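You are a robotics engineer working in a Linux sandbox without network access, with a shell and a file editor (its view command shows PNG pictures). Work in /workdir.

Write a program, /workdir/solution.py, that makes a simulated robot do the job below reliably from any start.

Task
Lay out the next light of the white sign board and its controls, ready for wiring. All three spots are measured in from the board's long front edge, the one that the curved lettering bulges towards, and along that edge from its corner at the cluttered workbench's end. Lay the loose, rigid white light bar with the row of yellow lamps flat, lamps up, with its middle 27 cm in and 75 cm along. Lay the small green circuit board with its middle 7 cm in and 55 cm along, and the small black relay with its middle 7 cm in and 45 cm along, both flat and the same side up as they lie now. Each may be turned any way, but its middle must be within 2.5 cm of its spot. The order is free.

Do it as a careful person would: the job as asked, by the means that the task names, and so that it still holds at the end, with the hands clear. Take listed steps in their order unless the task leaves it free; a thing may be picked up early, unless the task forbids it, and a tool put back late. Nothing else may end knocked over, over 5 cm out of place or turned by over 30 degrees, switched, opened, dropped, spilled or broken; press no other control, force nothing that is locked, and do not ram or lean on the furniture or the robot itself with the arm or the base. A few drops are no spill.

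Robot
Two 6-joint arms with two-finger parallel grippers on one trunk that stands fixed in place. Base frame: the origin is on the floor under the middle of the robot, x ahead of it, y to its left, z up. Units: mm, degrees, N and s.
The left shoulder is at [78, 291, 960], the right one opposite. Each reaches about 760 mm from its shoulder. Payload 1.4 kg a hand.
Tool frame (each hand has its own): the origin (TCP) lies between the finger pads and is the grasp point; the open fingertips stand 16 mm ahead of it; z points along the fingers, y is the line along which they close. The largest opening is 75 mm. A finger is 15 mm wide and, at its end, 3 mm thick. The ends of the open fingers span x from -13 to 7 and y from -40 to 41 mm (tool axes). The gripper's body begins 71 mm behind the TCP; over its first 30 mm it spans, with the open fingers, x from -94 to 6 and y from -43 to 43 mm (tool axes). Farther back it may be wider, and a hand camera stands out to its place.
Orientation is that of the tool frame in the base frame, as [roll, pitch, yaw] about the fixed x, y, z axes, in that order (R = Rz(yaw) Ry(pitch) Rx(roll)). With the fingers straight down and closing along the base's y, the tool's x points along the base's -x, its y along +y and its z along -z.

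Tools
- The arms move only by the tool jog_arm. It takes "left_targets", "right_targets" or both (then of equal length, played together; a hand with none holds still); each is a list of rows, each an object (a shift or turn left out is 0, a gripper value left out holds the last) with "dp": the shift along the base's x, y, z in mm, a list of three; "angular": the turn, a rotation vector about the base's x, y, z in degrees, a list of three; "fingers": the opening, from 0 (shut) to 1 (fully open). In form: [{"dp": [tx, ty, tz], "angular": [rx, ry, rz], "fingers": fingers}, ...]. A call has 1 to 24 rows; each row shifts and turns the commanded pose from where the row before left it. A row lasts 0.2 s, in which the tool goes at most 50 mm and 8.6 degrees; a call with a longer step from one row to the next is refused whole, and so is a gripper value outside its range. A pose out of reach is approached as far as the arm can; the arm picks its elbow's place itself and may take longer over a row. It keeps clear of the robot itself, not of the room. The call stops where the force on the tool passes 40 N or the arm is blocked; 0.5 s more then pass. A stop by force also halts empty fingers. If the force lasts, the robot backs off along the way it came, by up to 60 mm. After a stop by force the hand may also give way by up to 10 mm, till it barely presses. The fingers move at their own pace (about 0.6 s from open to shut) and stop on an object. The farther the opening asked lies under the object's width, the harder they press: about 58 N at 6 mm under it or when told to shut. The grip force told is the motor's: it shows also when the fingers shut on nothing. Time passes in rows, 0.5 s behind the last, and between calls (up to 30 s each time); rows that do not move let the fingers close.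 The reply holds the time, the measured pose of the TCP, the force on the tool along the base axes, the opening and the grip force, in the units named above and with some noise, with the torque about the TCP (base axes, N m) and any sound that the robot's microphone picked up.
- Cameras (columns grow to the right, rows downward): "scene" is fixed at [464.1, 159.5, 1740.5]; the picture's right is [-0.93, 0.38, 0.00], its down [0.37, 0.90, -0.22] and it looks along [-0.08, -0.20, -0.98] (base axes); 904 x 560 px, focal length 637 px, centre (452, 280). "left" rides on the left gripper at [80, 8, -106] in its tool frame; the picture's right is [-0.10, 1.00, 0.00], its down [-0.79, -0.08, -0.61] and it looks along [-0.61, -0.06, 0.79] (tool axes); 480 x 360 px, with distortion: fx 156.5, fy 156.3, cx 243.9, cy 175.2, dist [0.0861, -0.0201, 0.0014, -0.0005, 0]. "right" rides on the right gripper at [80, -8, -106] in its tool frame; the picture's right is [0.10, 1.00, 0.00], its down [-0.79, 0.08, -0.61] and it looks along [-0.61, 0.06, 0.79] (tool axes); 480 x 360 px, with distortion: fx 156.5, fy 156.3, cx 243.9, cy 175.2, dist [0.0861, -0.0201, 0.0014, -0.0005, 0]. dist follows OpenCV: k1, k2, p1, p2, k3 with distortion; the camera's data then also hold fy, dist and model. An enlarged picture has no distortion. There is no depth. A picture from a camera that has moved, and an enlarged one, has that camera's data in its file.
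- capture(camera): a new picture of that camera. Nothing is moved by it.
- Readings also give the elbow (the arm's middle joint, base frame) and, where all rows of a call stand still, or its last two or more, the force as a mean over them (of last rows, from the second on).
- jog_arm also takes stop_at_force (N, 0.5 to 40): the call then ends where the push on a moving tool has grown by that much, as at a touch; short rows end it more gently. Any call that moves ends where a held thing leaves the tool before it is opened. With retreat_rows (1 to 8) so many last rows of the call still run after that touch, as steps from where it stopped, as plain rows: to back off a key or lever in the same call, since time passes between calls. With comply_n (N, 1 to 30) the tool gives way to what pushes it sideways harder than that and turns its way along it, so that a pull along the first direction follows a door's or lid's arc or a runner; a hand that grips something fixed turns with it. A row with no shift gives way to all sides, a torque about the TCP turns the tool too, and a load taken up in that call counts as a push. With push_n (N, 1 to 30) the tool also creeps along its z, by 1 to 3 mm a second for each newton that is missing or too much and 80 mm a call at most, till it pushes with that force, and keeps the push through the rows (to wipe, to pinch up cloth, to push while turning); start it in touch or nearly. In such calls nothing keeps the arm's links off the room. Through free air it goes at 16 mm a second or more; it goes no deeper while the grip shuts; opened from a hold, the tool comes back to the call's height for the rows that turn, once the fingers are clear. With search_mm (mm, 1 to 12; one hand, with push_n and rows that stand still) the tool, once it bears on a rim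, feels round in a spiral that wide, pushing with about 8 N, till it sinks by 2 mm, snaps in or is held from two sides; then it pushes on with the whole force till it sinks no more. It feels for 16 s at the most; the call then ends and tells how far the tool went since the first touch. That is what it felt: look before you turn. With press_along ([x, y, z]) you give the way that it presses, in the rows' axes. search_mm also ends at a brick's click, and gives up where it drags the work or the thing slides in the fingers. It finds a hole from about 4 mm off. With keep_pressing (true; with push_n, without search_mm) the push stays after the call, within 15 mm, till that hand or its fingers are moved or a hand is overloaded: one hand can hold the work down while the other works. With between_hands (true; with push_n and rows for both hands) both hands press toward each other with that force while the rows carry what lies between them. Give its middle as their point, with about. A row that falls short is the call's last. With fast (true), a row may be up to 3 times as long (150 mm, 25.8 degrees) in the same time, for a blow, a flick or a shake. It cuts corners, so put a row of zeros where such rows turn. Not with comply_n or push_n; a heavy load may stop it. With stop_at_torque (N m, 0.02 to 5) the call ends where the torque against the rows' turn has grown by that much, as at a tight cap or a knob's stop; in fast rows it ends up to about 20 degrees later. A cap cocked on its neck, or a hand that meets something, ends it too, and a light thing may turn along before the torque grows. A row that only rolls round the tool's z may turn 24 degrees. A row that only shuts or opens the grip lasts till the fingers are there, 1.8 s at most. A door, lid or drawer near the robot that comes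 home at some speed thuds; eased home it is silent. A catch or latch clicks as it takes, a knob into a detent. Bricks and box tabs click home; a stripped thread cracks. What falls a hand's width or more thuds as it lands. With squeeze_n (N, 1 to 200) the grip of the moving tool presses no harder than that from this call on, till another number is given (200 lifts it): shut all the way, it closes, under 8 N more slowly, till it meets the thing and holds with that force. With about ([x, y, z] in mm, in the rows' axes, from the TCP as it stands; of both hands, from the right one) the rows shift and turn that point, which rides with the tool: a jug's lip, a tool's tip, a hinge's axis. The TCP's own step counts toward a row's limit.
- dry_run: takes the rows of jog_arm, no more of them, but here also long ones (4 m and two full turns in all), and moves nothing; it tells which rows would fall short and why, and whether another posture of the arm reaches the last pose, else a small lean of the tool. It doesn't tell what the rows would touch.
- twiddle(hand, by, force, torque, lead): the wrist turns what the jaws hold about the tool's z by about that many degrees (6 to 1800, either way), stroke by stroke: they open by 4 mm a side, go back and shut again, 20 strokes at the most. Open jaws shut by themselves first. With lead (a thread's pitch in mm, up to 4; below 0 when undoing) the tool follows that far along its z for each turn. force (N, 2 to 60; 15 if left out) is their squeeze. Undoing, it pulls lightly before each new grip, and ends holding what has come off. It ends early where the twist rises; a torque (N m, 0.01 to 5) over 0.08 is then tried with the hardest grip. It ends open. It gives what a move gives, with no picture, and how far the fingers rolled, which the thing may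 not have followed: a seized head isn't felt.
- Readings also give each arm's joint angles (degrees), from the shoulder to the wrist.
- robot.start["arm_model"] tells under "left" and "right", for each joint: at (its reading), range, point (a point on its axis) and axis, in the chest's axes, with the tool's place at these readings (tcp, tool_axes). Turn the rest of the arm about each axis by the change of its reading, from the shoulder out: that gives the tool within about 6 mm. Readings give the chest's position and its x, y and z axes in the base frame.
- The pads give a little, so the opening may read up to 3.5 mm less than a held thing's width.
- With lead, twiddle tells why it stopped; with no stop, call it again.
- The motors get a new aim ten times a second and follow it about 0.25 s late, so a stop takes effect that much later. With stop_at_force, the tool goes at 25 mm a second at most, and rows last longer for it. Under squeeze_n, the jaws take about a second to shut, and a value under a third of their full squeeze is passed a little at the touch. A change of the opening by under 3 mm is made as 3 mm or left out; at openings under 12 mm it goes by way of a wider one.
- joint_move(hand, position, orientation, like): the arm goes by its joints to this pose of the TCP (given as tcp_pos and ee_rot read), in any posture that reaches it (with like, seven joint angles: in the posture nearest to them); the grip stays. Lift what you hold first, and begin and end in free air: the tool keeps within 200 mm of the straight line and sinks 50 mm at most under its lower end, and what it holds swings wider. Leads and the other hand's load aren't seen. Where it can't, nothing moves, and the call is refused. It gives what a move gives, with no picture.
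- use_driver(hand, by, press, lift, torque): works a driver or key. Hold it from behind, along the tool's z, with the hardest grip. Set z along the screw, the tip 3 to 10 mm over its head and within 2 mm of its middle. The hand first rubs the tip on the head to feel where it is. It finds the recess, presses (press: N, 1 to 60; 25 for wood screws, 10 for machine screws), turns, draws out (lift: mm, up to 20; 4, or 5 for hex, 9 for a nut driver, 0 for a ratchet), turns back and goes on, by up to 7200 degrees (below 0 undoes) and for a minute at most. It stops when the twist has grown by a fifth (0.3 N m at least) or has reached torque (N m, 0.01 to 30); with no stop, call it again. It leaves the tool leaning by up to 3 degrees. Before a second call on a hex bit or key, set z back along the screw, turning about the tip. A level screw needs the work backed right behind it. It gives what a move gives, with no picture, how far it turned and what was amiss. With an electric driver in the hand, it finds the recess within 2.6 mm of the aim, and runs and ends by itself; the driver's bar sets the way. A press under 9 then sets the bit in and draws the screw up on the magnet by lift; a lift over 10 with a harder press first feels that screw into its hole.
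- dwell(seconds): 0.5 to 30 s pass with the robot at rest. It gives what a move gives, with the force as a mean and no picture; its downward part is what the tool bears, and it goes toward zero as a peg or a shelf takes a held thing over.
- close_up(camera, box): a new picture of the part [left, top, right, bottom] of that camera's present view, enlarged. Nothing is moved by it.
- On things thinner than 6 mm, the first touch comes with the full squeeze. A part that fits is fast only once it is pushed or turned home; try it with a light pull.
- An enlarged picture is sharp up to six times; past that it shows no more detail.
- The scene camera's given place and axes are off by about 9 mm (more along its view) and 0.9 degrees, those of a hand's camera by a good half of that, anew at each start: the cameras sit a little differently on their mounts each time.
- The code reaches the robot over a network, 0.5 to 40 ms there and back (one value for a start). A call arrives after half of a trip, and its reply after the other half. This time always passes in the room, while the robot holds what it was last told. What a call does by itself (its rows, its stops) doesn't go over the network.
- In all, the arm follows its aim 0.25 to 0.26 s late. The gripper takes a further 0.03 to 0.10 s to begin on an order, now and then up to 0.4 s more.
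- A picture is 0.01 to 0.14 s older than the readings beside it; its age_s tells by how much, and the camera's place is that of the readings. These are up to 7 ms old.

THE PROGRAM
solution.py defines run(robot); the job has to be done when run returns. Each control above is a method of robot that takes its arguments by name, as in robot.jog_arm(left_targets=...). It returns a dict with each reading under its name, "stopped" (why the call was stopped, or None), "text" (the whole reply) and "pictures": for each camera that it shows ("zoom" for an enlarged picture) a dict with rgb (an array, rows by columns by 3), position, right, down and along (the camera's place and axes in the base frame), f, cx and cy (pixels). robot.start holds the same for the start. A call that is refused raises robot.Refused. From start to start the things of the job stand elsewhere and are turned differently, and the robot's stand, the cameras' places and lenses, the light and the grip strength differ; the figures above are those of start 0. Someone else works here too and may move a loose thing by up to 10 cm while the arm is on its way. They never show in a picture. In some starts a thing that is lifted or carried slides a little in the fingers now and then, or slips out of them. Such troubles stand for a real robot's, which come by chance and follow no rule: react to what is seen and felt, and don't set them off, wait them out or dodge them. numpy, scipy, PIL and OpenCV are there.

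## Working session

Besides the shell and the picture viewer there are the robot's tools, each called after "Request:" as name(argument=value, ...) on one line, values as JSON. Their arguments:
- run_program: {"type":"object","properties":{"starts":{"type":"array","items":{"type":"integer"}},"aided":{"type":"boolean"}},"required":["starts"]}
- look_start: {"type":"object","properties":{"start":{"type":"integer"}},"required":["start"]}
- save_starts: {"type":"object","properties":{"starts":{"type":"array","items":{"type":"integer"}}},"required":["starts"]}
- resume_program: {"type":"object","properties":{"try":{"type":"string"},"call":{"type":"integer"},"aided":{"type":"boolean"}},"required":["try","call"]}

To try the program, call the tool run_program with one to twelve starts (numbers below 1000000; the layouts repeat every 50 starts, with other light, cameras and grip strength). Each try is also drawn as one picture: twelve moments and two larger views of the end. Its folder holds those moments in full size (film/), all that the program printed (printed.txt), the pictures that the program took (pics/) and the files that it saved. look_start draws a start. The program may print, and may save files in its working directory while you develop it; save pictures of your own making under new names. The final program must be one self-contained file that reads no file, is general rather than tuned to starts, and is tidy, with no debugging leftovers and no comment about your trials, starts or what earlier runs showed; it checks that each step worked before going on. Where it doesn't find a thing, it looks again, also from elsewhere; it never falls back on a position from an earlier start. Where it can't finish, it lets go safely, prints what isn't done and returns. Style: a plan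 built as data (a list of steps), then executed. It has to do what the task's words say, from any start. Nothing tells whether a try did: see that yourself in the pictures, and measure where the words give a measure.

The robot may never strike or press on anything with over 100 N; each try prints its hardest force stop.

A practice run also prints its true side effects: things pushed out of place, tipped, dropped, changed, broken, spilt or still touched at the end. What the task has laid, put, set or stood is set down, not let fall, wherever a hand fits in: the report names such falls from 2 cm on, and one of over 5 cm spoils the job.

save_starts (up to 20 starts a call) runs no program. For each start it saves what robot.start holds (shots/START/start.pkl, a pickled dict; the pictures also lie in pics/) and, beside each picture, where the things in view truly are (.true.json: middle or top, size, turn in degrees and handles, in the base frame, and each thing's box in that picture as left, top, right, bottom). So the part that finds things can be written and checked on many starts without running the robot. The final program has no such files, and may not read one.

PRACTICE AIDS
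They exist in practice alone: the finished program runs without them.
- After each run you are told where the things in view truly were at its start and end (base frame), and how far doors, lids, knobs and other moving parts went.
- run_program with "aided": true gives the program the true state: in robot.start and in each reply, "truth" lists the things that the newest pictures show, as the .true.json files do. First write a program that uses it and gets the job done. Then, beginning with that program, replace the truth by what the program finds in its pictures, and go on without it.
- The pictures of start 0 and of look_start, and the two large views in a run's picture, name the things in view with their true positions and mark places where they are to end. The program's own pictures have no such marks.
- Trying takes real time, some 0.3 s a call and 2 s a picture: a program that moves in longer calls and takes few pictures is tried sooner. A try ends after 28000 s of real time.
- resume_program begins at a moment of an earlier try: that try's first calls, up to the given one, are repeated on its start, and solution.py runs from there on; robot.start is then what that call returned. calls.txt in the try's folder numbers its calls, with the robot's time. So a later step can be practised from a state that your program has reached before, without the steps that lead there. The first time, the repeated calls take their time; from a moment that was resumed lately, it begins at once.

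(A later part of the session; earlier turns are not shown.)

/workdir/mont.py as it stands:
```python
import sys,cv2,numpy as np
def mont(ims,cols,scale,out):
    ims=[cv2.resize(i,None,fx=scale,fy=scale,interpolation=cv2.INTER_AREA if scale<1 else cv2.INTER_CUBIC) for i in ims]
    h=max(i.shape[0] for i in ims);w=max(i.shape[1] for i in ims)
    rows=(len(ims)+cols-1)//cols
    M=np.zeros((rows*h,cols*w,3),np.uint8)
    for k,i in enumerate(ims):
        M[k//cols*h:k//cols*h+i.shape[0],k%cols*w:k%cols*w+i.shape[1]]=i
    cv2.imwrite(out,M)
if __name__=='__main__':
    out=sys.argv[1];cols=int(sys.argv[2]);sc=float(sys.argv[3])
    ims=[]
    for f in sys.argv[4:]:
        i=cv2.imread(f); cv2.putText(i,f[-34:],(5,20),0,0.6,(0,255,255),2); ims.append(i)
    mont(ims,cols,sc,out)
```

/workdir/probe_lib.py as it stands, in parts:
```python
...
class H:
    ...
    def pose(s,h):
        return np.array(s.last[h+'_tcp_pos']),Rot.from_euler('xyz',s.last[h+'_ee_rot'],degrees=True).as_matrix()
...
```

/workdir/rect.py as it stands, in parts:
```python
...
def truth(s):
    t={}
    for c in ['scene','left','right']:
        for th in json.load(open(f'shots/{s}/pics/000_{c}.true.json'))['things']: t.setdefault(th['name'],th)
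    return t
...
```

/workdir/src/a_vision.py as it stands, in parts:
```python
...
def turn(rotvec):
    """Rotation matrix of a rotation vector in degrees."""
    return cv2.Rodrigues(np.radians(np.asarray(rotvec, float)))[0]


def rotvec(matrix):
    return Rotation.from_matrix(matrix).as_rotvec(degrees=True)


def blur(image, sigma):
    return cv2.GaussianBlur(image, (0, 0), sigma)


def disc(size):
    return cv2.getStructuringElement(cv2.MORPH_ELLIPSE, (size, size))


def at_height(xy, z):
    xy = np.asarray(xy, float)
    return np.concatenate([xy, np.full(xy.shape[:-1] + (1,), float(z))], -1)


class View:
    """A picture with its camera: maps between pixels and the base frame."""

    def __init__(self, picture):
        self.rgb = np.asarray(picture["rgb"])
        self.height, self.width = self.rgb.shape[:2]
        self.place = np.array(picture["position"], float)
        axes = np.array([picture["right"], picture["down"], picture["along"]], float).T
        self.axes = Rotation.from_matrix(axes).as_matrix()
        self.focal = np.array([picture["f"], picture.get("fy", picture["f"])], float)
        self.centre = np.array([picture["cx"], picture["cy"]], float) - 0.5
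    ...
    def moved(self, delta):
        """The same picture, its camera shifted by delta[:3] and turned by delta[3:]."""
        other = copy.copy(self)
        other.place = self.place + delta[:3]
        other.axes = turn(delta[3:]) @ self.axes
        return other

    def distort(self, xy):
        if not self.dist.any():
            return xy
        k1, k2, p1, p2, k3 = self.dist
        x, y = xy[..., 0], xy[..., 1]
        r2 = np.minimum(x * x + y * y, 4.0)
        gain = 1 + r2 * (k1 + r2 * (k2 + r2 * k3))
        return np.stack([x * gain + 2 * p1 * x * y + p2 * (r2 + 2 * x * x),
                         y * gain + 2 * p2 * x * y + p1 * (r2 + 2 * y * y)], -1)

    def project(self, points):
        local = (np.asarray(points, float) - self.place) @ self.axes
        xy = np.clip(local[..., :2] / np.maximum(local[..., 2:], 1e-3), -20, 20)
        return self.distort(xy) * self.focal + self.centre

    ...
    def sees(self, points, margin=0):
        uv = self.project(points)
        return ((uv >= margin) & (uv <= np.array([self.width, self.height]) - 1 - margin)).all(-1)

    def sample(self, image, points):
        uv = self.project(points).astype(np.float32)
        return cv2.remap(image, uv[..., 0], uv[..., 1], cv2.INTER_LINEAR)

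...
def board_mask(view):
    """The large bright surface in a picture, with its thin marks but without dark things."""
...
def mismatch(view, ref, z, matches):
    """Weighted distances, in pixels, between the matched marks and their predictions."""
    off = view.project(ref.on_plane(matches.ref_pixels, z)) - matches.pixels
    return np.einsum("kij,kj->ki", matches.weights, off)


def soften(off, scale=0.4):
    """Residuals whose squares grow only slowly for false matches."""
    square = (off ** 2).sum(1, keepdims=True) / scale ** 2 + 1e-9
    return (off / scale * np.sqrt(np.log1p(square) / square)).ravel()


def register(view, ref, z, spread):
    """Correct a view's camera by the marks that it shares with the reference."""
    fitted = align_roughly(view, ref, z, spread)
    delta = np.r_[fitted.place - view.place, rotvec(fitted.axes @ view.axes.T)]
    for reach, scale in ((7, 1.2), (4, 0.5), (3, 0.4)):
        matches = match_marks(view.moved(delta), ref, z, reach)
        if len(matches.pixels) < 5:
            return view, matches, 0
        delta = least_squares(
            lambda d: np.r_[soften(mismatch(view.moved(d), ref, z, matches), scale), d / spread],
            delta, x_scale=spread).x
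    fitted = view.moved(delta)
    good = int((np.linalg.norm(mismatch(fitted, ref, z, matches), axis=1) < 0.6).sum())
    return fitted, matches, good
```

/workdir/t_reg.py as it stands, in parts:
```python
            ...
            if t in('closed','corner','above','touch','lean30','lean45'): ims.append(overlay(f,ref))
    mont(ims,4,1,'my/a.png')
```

```bash
cd /workdir; cat > src/b_things.py <<'E'


Thing = namedtuple("Thing", "name size inward along")
Pose = namedtuple("Pose", "xy yaw")

# size: length, width and the height of the sides that the fingers pinch
BAR = Thing("light bar", (240, 14, 6), 270, 750)
CIRCUIT = Thing("circuit board", (40, 20, 2), 70, 550)
RELAY = Thing("relay", (24, 19, 9), 70, 450)


def heading(yaw):
    return np.array([np.cos(np.radians(yaw)), np.sin(np.radians(yaw))])


def bearing(vector):
    return float(np.degrees(np.arctan2(vector[1], vector[0])))


def wrap(angle, period=360):
    return (angle + period / 2) % period - period / 2


def outline(pose, length, width):
    corners = np.array([[1, 1], [1, -1], [-1, -1], [-1, 1]]) * (length / 2, width / 2)
    return pose.xy + corners @ np.array([heading(pose.yaw), heading(pose.yaw + 90)])


class Chart:
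    """A part of a view, redrawn from straight above, with colours relative to the board's."""

    def __init__(self, view, z, low, high, step=1.0):
        self.view, self.z, self.low, self.step = view, z, np.array(low, float), step
        axes = [np.arange(a, b, step) for a, b in zip(low, high)]
        self.xy = np.stack(np.meshgrid(*axes, indexing="ij"), -1)
        points = at_height(self.xy, z)
        self.seen = view.sees(points, 1)
        rgb = view.sample(view.rgb.astype(np.float32), points) + 2
        grey = blur(rgb.mean(2), 1 / step)
        white = np.percentile(grey[self.seen], 85) if self.seen.any() else 255.0
        near = cv2.dilate(grey, np.ones((self.cells(41),) * 2, np.uint8))
        paper = (self.seen & (grey > 0.6 * white) & (grey > 0.72 * near)).astype(np.float32)
        box = (self.cells(71),) * 2
        mean = (rgb * paper[..., None]).sum((0, 1)) / (paper.sum() + 1) + 1
        local = ((cv2.blur(rgb * paper[..., None], box) + 0.01 * mean)
                 / (cv2.blur(paper, box)[..., None] + 0.01))
        log = np.log(rgb / local)
        self.light = np.exp(log.mean(2))
        self.green = log[..., 1] - (log[..., 0] + log[..., 2]) / 2
        self.warm = (log[..., 0] + log[..., 1]) / 2 - log[..., 2]
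        self.blue = log[..., 2] - log[..., 0]

    def cells(self, mm):
        return int(mm / self.step) // 2 * 2 + 1

    def to_xy(self, pixels):
        return self.low + np.asarray(pixels, float).reshape(-1, 2)[:, ::-1] * self.step

    def to_pixels(self, xy):
        return np.rint((np.asarray(xy) - self.low) / self.step)[..., ::-1].astype(np.int32)

    def region(self, polygon):
        mask = np.zeros(self.seen.shape, np.uint8)
        return cv2.fillConvexPoly(mask, self.to_pixels(polygon), 1) > 0

    def shadow(self, points):
        """Where points above the board appear in this chart."""
        place = self.view.place
        return place[:2] + (points[:, :2] - place[:2]) * (place[2] - self.z) / (place[2] - points[:, 2:])


def silhouette(chart, thing, pose):
    base = outline(pose, *thing.size[:2])
    corners = np.vstack([base, chart.shadow(at_height(base, chart.z + thing.size[2]))])
    return corners[cv2.convexHull((corners - pose.xy).astype(np.float32), returnPoints=False).ravel()]


def outside_by(polygon, points):
    """Signed distances of points from a counter-clockwise convex polygon."""
    edges = np.roll(polygon, -1, 0) - polygon
    normals = edges[:, ::-1] * (1, -1) / (np.linalg.norm(edges, axis=1, keepdims=True) + 1e-9)
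    return (points @ normals.T - (polygon * normals).sum(1)).max(1)


def find_block(chart, thing):
    """The dark blob that best fits the thing's colour and silhouette, or None."""
    dark = chart.seen & ((chart.light < 0.52) | (blur(chart.green, 1 / chart.step) > 0.12))
    dark &= blur(chart.warm, 0.5 / chart.step) < 0.6
    dark = cv2.morphologyEx(dark.astype(np.uint8), cv2.MORPH_CLOSE, disc(chart.cells(2)))
    contours = cv2.findContours(dark, cv2.RETR_LIST, cv2.CHAIN_APPROX_SIMPLE)[0]
    cv2.drawContours(dark, [c for c in contours if cv2.contourArea(c) * chart.step ** 2 < 60], -1, 1, -1)
    dark = cv2.morphologyEx(dark, cv2.MORPH_OPEN, disc(chart.cells(9)))
    best, least = None, 1.3
    for contour in cv2.findContours(dark, cv2.RETR_LIST, cv2.CHAIN_APPROX_NONE)[0]:
        rim = chart.to_xy(contour)
        middle = rim.mean(0)
        expected = cv2.contourArea(silhouette(chart, thing, Pose(middle, 0)).astype(np.float32))
        if not 0.55 < cv2.contourArea(contour) * chart.step ** 2 / expected < 1.7:
            continue
        inside = cv2.drawContours(np.zeros_like(dark), [contour], 0, 1, -1)
        around = (cv2.dilate(inside, disc(chart.cells(17))) > inside)
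        if (chart.light[around] > 0.65).mean() < 0.45 or not chart.seen[around].all():
            continue
        if (np.median(chart.green[inside > 0]) > 0.1) != (thing is CIRCUIT):
            continue

        def misfit(p):
            return outside_by(silhouette(chart, thing, Pose(middle + p[:2], p[2])), rim) - p[3]

        start = 2 * middle - silhouette(chart, thing, Pose(middle, 0)).mean(0) - middle
        for yaw in (10, 55, 100, 145):
            fit = least_squares(misfit, np.r_[start, yaw, 0], loss="soft_l1", f_scale=0.5,
                                x_scale=(1, 1, 4, 1), xtol=1e-4, ftol=1e-4)
            error = np.abs(fit.fun).mean() + 0.3 * abs(fit.x[3])
            if error < least:
                best, least = Pose(middle + fit.x[:2], fit.x[2]), error
    return best


def find_bar(chart):
    """The bar by its straight row of lamps and the orange pad at one end, or None."""
    warm = blur(chart.warm * (chart.light > 0.5) * chart.seen, 1.2 / chart.step)
    warm = cv2.morphologyEx(warm, cv2.MORPH_TOPHAT, disc(chart.cells(19)))
    peaks = (warm == cv2.dilate(warm, disc(chart.cells(15)))) & (warm > 0.1) & (chart.light > 0.55)
    spots, strength = chart.xy[peaks], warm[peaks]
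    order = np.argsort(-strength)[:80]
    spots, strength = spots[order], strength[order]
    row = np.zeros(0, int)
    for i, first in enumerate(spots):
        for second in spots[i + 1:]:
            if not 90 < np.linalg.norm(second - first) < BAR.size[0]:
                continue
            way = heading(bearing(second - first))
            along, across = (spots - first) @ way, (spots - first) @ (-way[1], way[0])
            members = np.flatnonzero((np.abs(across) < 2.5) & (along > -1)
                                     & (along < np.linalg.norm(second - first) + 1))
            if len(members) > len(row) and np.diff(np.sort(along[members])).max() < 48:
                row = members
    if len(row) < 9:
        return None
    place, lift = chart.view.place, BAR.size[2]
    lamps = place[:2] + (spots[row] - place[:2]) * (1 - lift / (place[2] - chart.z))
    way = np.linalg.svd(lamps - lamps.mean(0))[2][0]
    along = (lamps - lamps.mean(0)) @ way
    if not 0.84 < np.ptp(along) / BAR.size[0] < 0.96:
        return None
    return Pose(lamps.mean(0) + way * (along.min() + along.max()) / 2, bearing(way))


def find(chart, thing):
    return find_bar(chart) if thing is BAR else find_block(chart, thing)
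E
cat > t_det.py <<'E'
import sys,time,pickle
exec(open('src/a_vision.py').read()+open('src/b_things.py').read())
from rect import truth
np.set_printoptions(precision=1,suppress=True,linewidth=200)
D=pickle.load(open('my/truecams.pkl','rb'))
NM={BAR:'warm white light bar',CIRCUIT:'small green circuit board',RELAY:'small black relay'}
for s in range(20):
    st=pickle.load(open(f'shots/{s}/start.pkl','rb'));v=View(st['pictures']['scene']).moved(D[s]);T=truth(s)
    t=time.time();c=Chart(v,820,(250,-450),(900,550));o=[]
    for th in NM:
        p=find(c,th);tt=T[NM[th]]
        o.append(None if p is None else np.r_[p.xy-tt['centre'][:2],wrap(p.yaw-tt['yaw']-(90 if th is RELAY else 0),180)])
    print(s,*o,round(time.time()-t,1))
E
python3 t_det.py
```

```text
0 None [-0.1 -0.1 -0.4] [-0.7  0.6  0. ] 0.3
1 None [-0.   0.  -0.3] [-0.5  0.6  2. ] 0.3
2 [-0.3  2.4  0.3] [0.1 0.1 0.3] [0.2 0.  1.2] 0.2
3 None [-0.1  0.1  0.2] [-0.1  0.3 -2.3] 0.2
4 [ 0.   2.8 -0. ] [-0.1  0.5  0.9] [ 0.2  0.2 -0.5] 0.2
5 [-0.4  2.8  0. ] [0.1 0.  0.3] [0.3 0.2 0.4] 0.3
6 None [0.  0.  0.5] [ 0.1 -0.1 -1.4] 0.2
7 [ 0.3  0.1 -0.1] [-0.3  0.2 -1.1] [-0.5 -0.  -1.1] 0.2
8 [-0.1  2.6  0. ] [ 0.   0.2 -0. ] [-0.   0.2  0.4] 0.2
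9 None [0.  0.2 0.9] [-0.1 -0.3  3.7] 0.2
10 [-0.8  2.3 -0.2] [-0.2  0.2 -0.5] [-0.   0.2  0.7] 0.2
11 [-0.2  3.1  0. ] [-0.2  0.1  0.5] [ 0.3 -0.1  0.4] 0.2
12 None [-0.1 -0.1  0.7] [0.1 1.  4.3] 0.2
13 None [ 0.   0.1 -0.5] [-0.3  0.9  4.7] 0.2
14 [-0.2  3.2 -0.2] [-0.   0.1 -0.1] [0.2 0.3 0.7] 0.2
15 [-0.3  2.8  0. ] [-0.   0.3  0.6] [-0.2 -0.2  0. ] 0.2
16 [-0.4  2.7  0. ] [ 0.   0.2 -0.1] [ 0.2  0.8 -0.1] 0.2
17 [-0.3  3.1 -0.1] [-0.   0.1  1. ] [-0.3  0.8  0.7] 0.2
18 [-0.5  2.9 -0. ] [0.1 0.3 0.3] [0.2 0.2 0.8] 0.2
19 None [-0.2  0.2 -0.7] [-0.2  0.1 -0.5] 0.2
```

```bash
cd /workdir; cat > t_bar.py <<'E'
import sys,time,pickle
exec(open('src/a_vision.py').read()+open('src/b_things.py').read())
from rect import truth
from mont import mont
np.set_printoptions(precision=2,suppress=True,linewidth=200)
D=pickle.load(open('my/truecams.pkl','rb'));ims=[]
for s in [1,3,19,7,5,14]:
    st=pickle.load(open(f'shots/{s}/start.pkl','rb'));v=View(st['pictures']['scene']).moved(D[s]);T=truth(s)['warm white light bar']['centre']
    c=Chart(v,826,(T[0]-30,T[1]-150),(T[0]+30,T[1]+150))
    rgb=v.sample(v.rgb,at_height(c.xy,826))[...,::-1]
    w=blur(c.warm,1.2);ims.append(np.vstack([rgb[15:45],np.repeat((w*400).clip(0,255).astype(np.uint8)[15:45,:,None],3,2)]))
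    r=w[28:33].mean(0);pk=[i for i in range(8,292) if r[i]==r[i-7:i+8].max() and r[i]>0.08]
    print(s,np.array(pk)-150,r[pk],c.light[30,pk][[0,-2,-1]],r[pk[1]+9])
mont(ims,2,2.5,'my/a.png')
E
python3 t_bar.py
```

```text
1 [-105  -88  -70  -53  -36  -18   -1   16   34   51   68   85  110] [0.4  0.4  0.39 0.4  0.41 0.39 0.39 0.4  0.4  0.4  0.42 0.41 0.82] [0.78 0.81 0.43] 0.056055326
3 [-105  -88  -71  -53  -36  -19   -1   16   33   51   68   85  110] [0.27 0.27 0.28 0.27 0.27 0.28 0.29 0.29 0.29 0.3  0.31 0.3  0.62] [0.81 0.86 0.44] 0.04867577
19 [-104  -87  -70  -53  -35  -18   -1   17   34   51   68   86  111] [0.34 0.34 0.33 0.33 0.34 0.35 0.34 0.33 0.33 0.34 0.34 0.34 0.73] [0.83 0.79 0.44] 0.05343271
7 [-105  -87  -70  -53  -36  -18   -1   16   34   51   68   85  110] [0.3  0.29 0.3  0.3  0.3  0.31 0.31 0.3  0.32 0.33 0.33 0.32 0.65] [0.79 0.8  0.34] 0.05430313
5 [-105  -87  -70  -53  -36  -18   -1   16   33   51   68   85  110] [0.3  0.28 0.27 0.27 0.27 0.27 0.28 0.25 0.27 0.27 0.28 0.27 0.65] [0.83 0.89 1.  ] 0.052147407
14 [-105  -87  -70  -53  -36  -18   -1   16   34   51   68   86  111] [0.34 0.34 0.33 0.33 0.3  0.33 0.31 0.33 0.3  0.34 0.31 0.33 0.73] [0.86 0.89 0.92] 0.053298306
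```

View /workdir/my/a.png

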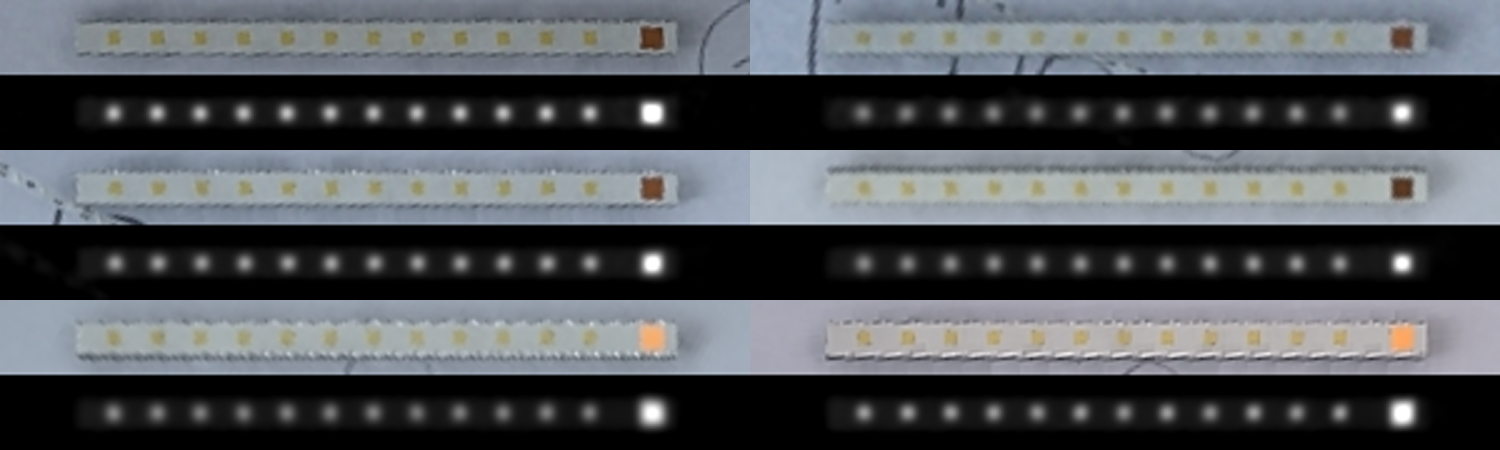

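```bash
cd /workdir; python3 - <<'E'
s=open('src/b_things.py').read()
i=s.index('def find_bar')
s=s[:i]+'''def find_bar(chart, expected):
    """The bar by its row of lamps and its copper pad; a part of it will do where it is expected."""
    warm = blur(chart.warm * (chart.light > 0.22) * chart.seen, 1.2 / chart.step)
    warm = cv2.morphologyEx(warm, cv2.MORPH_TOPHAT, disc(chart.cells(19)))
    bright = blur(chart.light, 8 / chart.step) > 0.6
    peaks = (warm == cv2.dilate(warm, disc(chart.cells(15)))) & (warm > 0.1) & bright
    spots = chart.xy[peaks][np.argsort(-warm[peaks])[:80]]
    place = chart.view.place
    spots = place[:2] + (spots - place[:2]) * (1 - BAR.size[2] / (place[2] - chart.z))
    row = spots[:0]
    for i, first in enumerate(spots):
        for second in spots[i + 1:]:
            span = np.linalg.norm(second - first)
            if not 45 < span < BAR.size[0]:
                continue
            way = (second - first) / span
            along, across = (spots - first) @ way, (spots - first) @ (-way[1], way[0])
            members = (np.abs(across) < 2.5) & (along > -1) & (along < span + 1)
            if members.sum() > len(row) and np.diff(np.sort(along[members])).max() < 48:
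                row = spots[members]
    needed = len(BAR_MARKS) - 1 if expected is None else 4
    if len(row) < needed:
        return None
    middle = row.mean(0)
    axis = np.linalg.svd(row - middle)[2][0]
    best, most = None, -np.inf
    for way in (axis, -axis):
        along = (row - middle) @ way
        for shift in (along[:, None] - BAR_MARKS).ravel():
            off = along[:, None] - shift - BAR_MARKS
            hits = off[np.abs(off) < 3.5]
            pose = Pose(middle + way * (shift + hits.mean()), bearing(way))
            score = len(hits) - (0 if expected is None else np.linalg.norm(pose.xy - expected.xy) / 30)
            if len(hits) >= needed and score > most:
                best, most = pose, score
    return best


def find(chart, thing, expected=None):
    return find_bar(chart, expected) if thing is BAR else find_block(chart, thing)
'''
s=s.replace('''RELAY = Thing("relay", (24, 19, 9), 70, 450)
''','''RELAY = Thing("relay", (24, 19, 9), 70, 450)
THINGS = (RELAY, CIRCUIT, BAR)
BAR_MARKS = np.r_[np.linspace(-105, 85, 12), 110]  # lamps and pad, from the bar's middle
''')
s=s.replace("start = 2 * middle - silhouette(chart, thing, Pose(middle, 0)).mean(0) - middle","start = middle - silhouette(chart, thing, Pose(middle, 0)).mean(0)")
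open('src/b_things.py','w').write(s)
E
python3 t_det.py | cut -c1-30 | paste - - - -
cat > src/c_board.py <<'E'


SCENE_SPREAD = np.array([6, 6, 9, 0.55, 0.55, 0.55])  # likely errors of a camera's place and axes
HAND_SPREAD = np.array([7, 7, 7, 3, 3, 3])
SEARCH_SPREAD = np.array([15, 15, 15, 3.5, 3.5, 3.5])
ENOUGH_MARKS = 25


def board_height(scene, views):
    """The height at which the hand pictures show the same bright surface as the scene picture."""
    top = min(view.place[2] for view in views)
    heights = np.arange(top - 500, top - 140, 10.0)
    masks = [board_mask(view) for view in views]
    reference = board_mask(scene)
    grid = np.stack(np.meshgrid(np.arange(100, 900, 8.0), np.arange(-800, 800, 8.0)), -1)
    agreement = []
    for z in heights:
        points = at_height(grid, z)
        board, seen = scene.sample(reference, points) > 0, scene.sees(points)
        votes = []
        for view, mask in zip(views, masks):
            free = view.sees(points) & (view.project(points)[..., 1] < 0.42 * view.height)
            votes.append(((view.sample(mask, points) > 0) == board)[seen & free])
        agreement.append(np.concatenate(votes).mean())
    return heights[np.argmax(agreement)]


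def adjust_cameras(scene, views, z):
    """Fit all cameras and the board's height to the shared marks; the arms give the scale."""
    cameras = [scene] + views
    fitted, pairs = [scene], []
    for view in views:
        found, matches, good = register(view, scene, z, SEARCH_SPREAD)
        fitted.append(found if good >= ENOUGH_MARKS else None)
        if good >= ENOUGH_MARKS:
            pairs.append((len(fitted) - 1, 0, matches))
    placed = [i for i in range(1, len(cameras)) if fitted[i] is not None]
    if not placed:
        return None
    for i in range(1, len(cameras)):
        others = sorted((j for j in placed if j != i),
                        key=lambda j: np.linalg.norm(cameras[j].place - cameras[i].place))
        if others:
            found, matches, good = register(fitted[i] or cameras[i], fitted[others[0]], z, SEARCH_SPREAD)
            if good >= ENOUGH_MARKS:
                fitted[i] = fitted[i] or found
                pairs.append((i, others[0], matches))
    spread = np.array([SCENE_SPREAD] + [HAND_SPREAD] * len(views))
    start = [np.zeros(6) if f is None else c.move_to(f) for c, f in zip(cameras, fitted)]

    def residuals(x):
        deltas = x[:-1].reshape(-1, 6)
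        moved = [camera.moved(delta) for camera, delta in zip(cameras, deltas)]
        marks = [soften(mismatch(moved[i], moved[j], x[-1], matches)) for i, j, matches in pairs]
        return np.concatenate(marks + [(deltas / spread).ravel()])

    x = least_squares(residuals, np.r_[np.ravel(start), z], x_scale=np.r_[spread.ravel(), 10], max_nfev=40).x
    deltas = x[:-1].reshape(-1, 6)
    return deltas[0], [v.moved(d) if f else None for v, d, f in zip(views, deltas[1:], fitted[1:])], x[-1]


def fit_line(points, tolerance=2.0):
    """Point, direction and supporting points of the line that most of the points lie on."""
    if len(points) < 30:
        return None
    pairs = points[np.random.default_rng(0).integers(len(points), size=(200, 2))]
    ways = pairs[:, 1] - pairs[:, 0]
    normals = ways[:, ::-1] * (1, -1) / (np.linalg.norm(ways, axis=1, keepdims=True) + 1e-9)
    near = np.abs(normals @ points.T - (normals * pairs[:, 0]).sum(1)[:, None]) < tolerance
    support = points[near[np.argmax(near.sum(1) * (np.linalg.norm(ways, axis=1) > 20))]]
    middle = support.mean(0)
    return middle, np.linalg.svd(support - middle, full_matrices=False)[2][0], support


def edge_points(view, z, axis):
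    """Where the board begins, going along the base's x (axis 0) or y (axis 1)."""
    chart = Chart(view, z, (150, -950), (750, 600), 1.5)
    white = cv2.morphologyEx((chart.seen & (chart.light > 0.62)).astype(np.uint8), cv2.MORPH_CLOSE, disc(3))
    white = cv2.morphologyEx(white, cv2.MORPH_OPEN, disc(3))
    count, labels, stats, _ = cv2.connectedComponentsWithStats(white, connectivity=4)
    if count < 2:
        return np.zeros((0, 2))
    board = labels == 1 + stats[1:, cv2.CC_STAT_AREA].argmax()
    board, seen, xy = (np.swapaxes(a, 0, axis) for a in (board, chart.seen, chart.xy))
    first, lines = board.argmax(0), np.arange(board.shape[1])
    points = xy[first, lines][(first > 4) & seen[first - 4, lines]]
    points[:, axis] -= chart.step / 2
    return points


Board = namedtuple("Board", "corner inward along z")


def find_board(views, z):
    """The front edge, which faces the robot, and its corner at the workbench's end, on the right."""
    fronts = [edge_points(view, z, 0) for view in views]
    front = fit_line(np.vstack(fronts), 2.5)
    if front is None or np.ptp(front[2][:, 1]) < 400:
        return None
    along = front[1] * np.sign(front[1][1])
    inward = np.array([along[1], -along[0]])
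    corners = []
    for view, own in zip(views, fronts):
        points = edge_points(view, z, 1)
        depth = (points - front[0]) @ inward
        end = fit_line(points[(depth > 8) & (depth < 130)])
        if end is None or len(end[2]) < 35 or abs(end[1] @ inward) < 0.9:
            continue
        corner = end[0] - end[1] * ((end[0] - front[0]) @ inward) / (end[1] @ inward)
        on_front = own[np.abs((own - front[0]) @ inward) < 6]
        if len(on_front) and abs(((on_front - corner) @ along).min()) < 12:
            corners.append((np.linalg.norm(view.place - at_height(corner, z)) / view.focal[0], corner))
    last = (front[2] @ along).min()
    corners = [(grain, corner) for grain, corner in corners if corner @ along < last + 15]
    if not corners:
        return None
    grain, places = zip(*corners)
    return Board(np.average(places, axis=0, weights=np.array(grain) ** -2), inward, along, z)
E
cat > src/d_arm.py <<'E'


TIP = np.array([7.0, 0.0, 16.0])  # the fingers' lowest corner when they lean, in tool axes
FULL_OPENING = 75.0
UP = np.array([0.0, 0.0, 1.0])


class Trouble(Exception):
    """A step did not work as planned."""


def tool_axes(yaw, lean, roll=0.0):
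    """Fingers down, leaning towards the yaw; without roll they close along a level line."""
    return turn([0, 0, yaw]) @ turn([0, -lean, 0]) @ np.diag([-1.0, 1, -1]) @ turn([0, 0, roll])


class Kinematics:
    """The arm's joint model, for telling which poses it reaches."""

    def __init__(self, start, side):
        model = start["arm_model"][side]
        origin, chest = np.array(start["chest position"]), np.array(start["chest axes"]).T
        real = [i for i, axis in enumerate(model["axis"]) if any(axis)]
        self.rest, self.limits = np.array(model["at"])[real], np.array(model["range"])[real]
        self.points = np.array(model["point"])[real] @ chest.T + origin
        self.axes = np.array(model["axis"])[real] @ chest.T
        self.axes /= np.linalg.norm(self.axes, axis=1, keepdims=True)
        self.tool = Rotation.from_matrix(chest @ np.array(model["tool_axes"]).T).as_matrix()
        self.tip = chest @ model["tcp"] + origin + self.tool @ TIP
        self.base = self.points[0, :2]
        self.length = np.linalg.norm(np.diff(self.points[1:4], axis=0), axis=1).sum()

    def forward(self, angles):
        rotation, shift, points, axes = np.eye(3), np.zeros(3), [], []
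        for point, axis, change in zip(self.points, self.axes, angles - self.rest):
            points.append(rotation @ point + shift)
            axes.append(rotation @ axis)
            rotation = rotation @ turn(axis * change)
            shift = points[-1] - rotation @ point
        return rotation @ self.tip + shift, rotation @ self.tool, np.array(points), np.array(axes)

    def reaches(self, tip, tool, spare=0.0):
        """Whether the pose lies inside the joint limits, with `spare` mm of stretch left."""
        angles = self.rest.copy()
        for _ in range(30):
            at, facing, points, axes = self.forward(angles)
            error = np.r_[tip - at, 200 * cv2.Rodrigues(tool @ facing.T)[0].ravel()]
            if np.linalg.norm(error) < 0.5:
                inside = (angles > self.limits[:, 0] + 3).all() and (angles < self.limits[:, 1] - 3).all()
                return inside and np.linalg.norm(points[3] - points[1]) < self.length - 3 - spare
            jac = np.vstack([np.cross(axes, at - points).T, 200 * axes.T])
            step = np.degrees(np.linalg.solve(jac.T @ jac + 30 * np.eye(6), jac.T @ error))
            angles = np.clip(angles + step / max(1, np.abs(step).max() / 25), *self.limits.T)
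        return False


class Arm:
    """One arm, steered by its fingertips, with the errors of its readings taken out."""

    def __init__(self, robot, side):
        self.robot, self.side, self.reading = robot, side, robot.start
        self.kinematics = Kinematics(robot.start, side)
        self.base = self.kinematics.base
        self.shift, self.skew = np.zeros(3), np.eye(3)
        camera = View(robot.start["pictures"][side])
        tip, tool = self.pose()
        self.tool_in_camera = camera.axes.T @ tool
        self.read_tip_in_camera = self.tip_in_camera = camera.axes.T @ (tip - camera.place)
        self.holding = False

    @property
    def opening(self):
        return self.reading[self.side + "_opening"]

    def pose(self):
        tool = Rotation.from_euler("xyz", self.reading[self.side + "_ee_rot"], degrees=True).as_matrix()
        return self.reading[self.side + "_tcp_pos"] + tool @ TIP + self.shift, self.skew @ tool

    def correct(self, read, true):
        """Learn the readings' errors from a view as it was read and as it truly was."""
        self.skew = true.axes @ read.axes.T
        self.shift = (true.place + true.axes @ self.tip_in_camera
                      - read.place - read.axes @ self.read_tip_in_camera)

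    def reaches(self, tip, tool, spare=0.0):
        return self.kinematics.reaches(tip - self.shift, self.skew.T @ tool, spare)

    def jog(self, rows, **options):
        self.reading = self.robot.jog_arm(**{self.side + "_targets": rows}, **options)
        return self.reading["stopped"]

    def set_opening(self, width, **options):
        self.jog([{"fingers": float(np.clip(width / FULL_OPENING, 0, 1))}] + [{}] * 2, **options)

    def path(self, tip, tool, pace, swing):
        """Rows from here to the pose: straight, or swinging round the arm's base."""
        here, facing = self.pose()
        first, last = here[:2] - self.base, tip[:2] - self.base
        sweep = wrap(bearing(last) - bearing(first)) if swing else 0.0
        back = turn([0, 0, -sweep])
        pivot = at_height(self.base, 0)
        goal, twist = pivot + back @ (tip - pivot), rotvec(back @ tool @ facing.T)
        length = np.linalg.norm(goal - here) + np.radians(abs(sweep)) * np.linalg.norm([first, last], axis=1).max()
        count = int(max(length / pace, (np.linalg.norm(twist) + abs(sweep)) / 7)) + 1
        places, tools = [], []
        for part in np.linspace(0, 1, count + 1):
            round_base = turn([0, 0, sweep * part])
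            tools.append(self.skew.T @ round_base @ turn(twist * part) @ facing)
            places.append(round_base @ (here + (goal - here) * part - pivot) - tools[-1] @ TIP)
        return [{"dp": (places[i + 1] - places[i]).tolist(), "angular": rotvec(tools[i + 1] @ tools[i].T).tolist()}
                for i in range(count)]

    def glide(self, tip, tool, pace=35.0, swing=False, per_call=24):
        """Go to the pose, measuring afresh after each call."""
        for _ in range(12):
            rows = self.path(np.asarray(tip, float), tool, pace, swing)
            stopped = self.jog(rows[:per_call])
            if stopped:
                raise Trouble(f"the {self.side} arm {stopped}")
            if len(rows) <= per_call:
                return
        raise Trouble(f"the {self.side} arm does not get to its place")

    def settle(self, tip, tool, within=3.0, degrees=1.0):
        """Work off what the soft joints leave between the pose and its target."""
        for _ in range(4):
            here, facing = self.pose()
            off, twist = tip - here, rotvec(tool @ facing.T)
            if np.linalg.norm(off) < within and np.linalg.norm(twist) < degrees:
                return
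            self.glide(here + 0.8 * off, turn(0.8 * twist) @ facing, pace=15)
E
python3 - <<'E'
s=open('/workdir/src/a_vision.py').read()
s=s.replace('''    def distort(self, xy):''','''    def move_to(self, other):
        return np.r_[other.place - self.place, rotvec(other.axes @ self.axes.T)]

    def distort(self, xy):''')
s=s.replace("delta = np.r_[fitted.place - view.place, rotvec(fitted.axes @ view.axes.T)]","delta = view.move_to(fitted)")
s=s.replace('''class View:
    """A picture with its camera: maps between pixels and the base frame."""
''','''class View:
    """A picture with its camera: maps between pixels and the base frame."""
''')
open('/workdir/src/a_vision.py','w').write(s)
E
cat > t_ik.py <<'E'
import pickle,time
exec(''.join(open(f'src/{n}.py').read() for n in['a_vision','b_things','c_board','d_arm']))
st=pickle.load(open('shots/0/start.pkl','rb'));K=Kinematics(st,'right');print(K.length,K.base)
t=time.time()
for z in [820,910,970,1010]:
  print('z',z)
  for r in [200,250,300,350,400,450,500,550,600,650,700]:
    o=[]
    for dy in [0,45,90]:
        ok=[l for l in range(0,60,4) if K.reaches(np.array([60+r,-300,z]),tool_axes(dy,l))]
        o.append((ok[0],ok[-1],len(ok)==(ok[-1]-ok[0])//4+1) if ok else None)
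    print(r,o)
print(time.time()-t)
E
python3 t_ik.py
```

```text
0 None [-0.1 -0.1 -0.4] [-0.7 	1 [-0.2  0.3  0. ] [-0.   0.  	2 [-0.3 -0.1  0.3] [0.1 0.1 0.	3 [-0.1  0.1  0. ] [-0.1  0.1 
4 [ 0.   0.3 -0. ] [-0.1  0.5 	5 [-0.4  0.3  0. ] [0.1 0.  0.	6 None [0.  0.  0.5] [ 0.1 -0.	7 [0.2 0.4 0.1] [-0.3  0.2 -1.
8 [-0.1  0.4  0. ] [ 0.   0.2 	9 None [0.  0.2 0.9] [-0.1 -0.	10 [-0.8 -0.1 -0.2] [-0.2  0.2	11 [-0.2  0.4  0. ] [-0.2  0.1
12 [0.1 0.3 0. ] [-0.1 -0.1  0	13 None [ 0.   0.1 -0.5] [-0.3	14 [-0.2  0.5 -0.2] [-0.   0.1	15 [-0.3  0.3  0. ] [-0.   0.3
16 [-0.4  0.2  0. ] [ 0.   0.2	17 [-0.3  0.4 -0.1] [-0.   0.1	18 [-0.5  0.1 -0. ] [0.1 0.3 0	19 [-0.5  0.8 -0.1] [-0.2  0.2
516.1921676424824 [  60.04  -300.012]
z 820
200 [(0, 40, True), (0, 56, True), (0, 36, True)]
250 [(0, 48, True), (0, 56, True), (0, 40, True)]
300 [(0, 56, True), (0, 56, True), (0, 44, True)]
350 [(0, 56, True), (0, 56, True), (0, 48, True)]
400 [(0, 56, True), (0, 56, True), (0, 52, True)]
450 [(0, 56, True), (0, 56, True), (0, 52, True)]
500 [(8, 56, True), (8, 56, True), (0, 40, True)]
550 [(20, 56, True), (24, 56, True), None]
600 [(32, 56, True), (40, 56, True), None]
650 [(40, 56, True), (56, 56, True), None]
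700 [(52, 56, True), None, None]
z 910
200 [(0, 56, True), (0, 56, True), (0, 36, True)]
250 [(0, 56, True), (0, 56, True), (0, 40, True)]
300 [(0, 56, True), (0, 56, True), (0, 44, True)]
350 [(0, 56, True), (0, 56, True), (0, 48, True)]
400 [(0, 56, True), (0, 56, True), (0, 44, True)]
450 [(8, 56, True), (4, 56, True), (0, 32, True)]
500 [(16, 56, True), (16, 56, True), None]
550 [(28, 56, True), (32, 56, True), None]
600 [(36, 56, True), (48, 56, True), None]
650 [(48, 56, True), None, None]
700 [None, None, None]
z 970
200 [(0, 56, True), (0, 56, True), (0, 28, True)]
250 [(0, 56, True), (0, 56, True), (0, 32, True)]
300 [(0, 56, True), (0, 56, True), (0, 32, True)]
350 [(0, 56, True), (0, 56, True), (0, 28, True)]
400 [(8, 56, True), (8, 56, True), None]
450 [(12, 56, True), (16, 56, True), None]
500 [(24, 56, True), (28, 56, True), None]
550 [(32, 56, True), (40, 56, True), None]
600 [(44, 56, True), (52, 56, True), None]
650 [(52, 56, True), None, None]
700 [None, None, None]
z 1010
200 [(4, 56, True), (4, 56, True), None]
250 [(4, 56, True), (4, 56, True), None]
300 [(4, 56, True), (4, 56, True), None]
350 [(8, 56, True), (12, 56, True), None]
400 [(12, 56, True), (16, 56, True), None]
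450 [(20, 56, True), (24, 56, True), None]
500 [(28, 56, True), (32, 56, True), None]
550 [(36, 56, True), (48, 56, True), None]
600 [(48, 56, True), None, None]
650 [(56, 56, True), None, None]
700 [None, None, None]
4.22562050819397
```

```bash
cd /workdir; cat > probe2.py <<'E'

import pickle
def run(robot):
    log=[]
    arms={s:Arm(robot,s) for s in('left','right')}
    def cap(c,tag):
        p=robot.capture(camera=c)['pictures'][c]
        log.append((tag,c,p,None if c=='scene' else {k:v for k,v in arms[c].reading.items() if k!='pictures'}))
    def to(a,tip,yaw,lean):
        tip=np.array(tip,float);a.glide(tip,tool_axes(yaw,lean),swing=True);a.settle(tip,tool_axes(yaw,lean),6,2)
        print(a.side,tip,np.round(a.pose()[0]-tip,1))
    def park(a):
        s=1 if a.side=='left' else -1
        to(a,(230,s*520,980),s*35,10)
    R,L=arms['right'],arms['left']
    T={t['name']:t for t in robot.start['truth']} if isinstance(robot.start.get('truth'),list) else {}
    park(L)
    R.set_opening(0)
    to(R,(400,-440,970),-20,18);cap('right','s')
    to(R,(450,-130,970),20,20);cap('right','s')
    R.set_opening(75);cap('right','open')
    park(R)
    L.set_opening(0)
    to(L,(430,350,970),-15,20);cap('left','s')
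    to(L,(450,80,970),-25,20);cap('left','s')
    L.set_opening(75);cap('left','open')
    park(L)
    cap('scene','scene')
    for n in ['small black relay','small green circuit board']:
        xy=np.array(T[n]['centre'][:2]);a=min(arms.values(),key=lambda a:np.linalg.norm(xy-a.base))
        yaw=bearing(xy-a.base);a.set_opening(45)
        ok=[l for l in range(10,53,2) if a.reaches(at_height(xy,820),tool_axes(yaw,l),5)];lean=ok[0] if ok else 52
        for h in (110,80,45):
            to(a,at_height(xy-heading(yaw)*(0.35*h+(0 if ok else 25)),820+h),yaw,lean)
            if h<100: cap(a.side,f'{n}|{h}|{lean}')
        to(a,at_height(xy-heading(yaw)*80,930),yaw,lean)
        park(a)
    pickle.dump((log,{k:v for k,v in robot.start.items()}),open('log.pkl','wb'))
E
cat src/{a_vision,b_things,c_board,d_arm}.py probe2.py > solution.py
```

```text
(no output)
```

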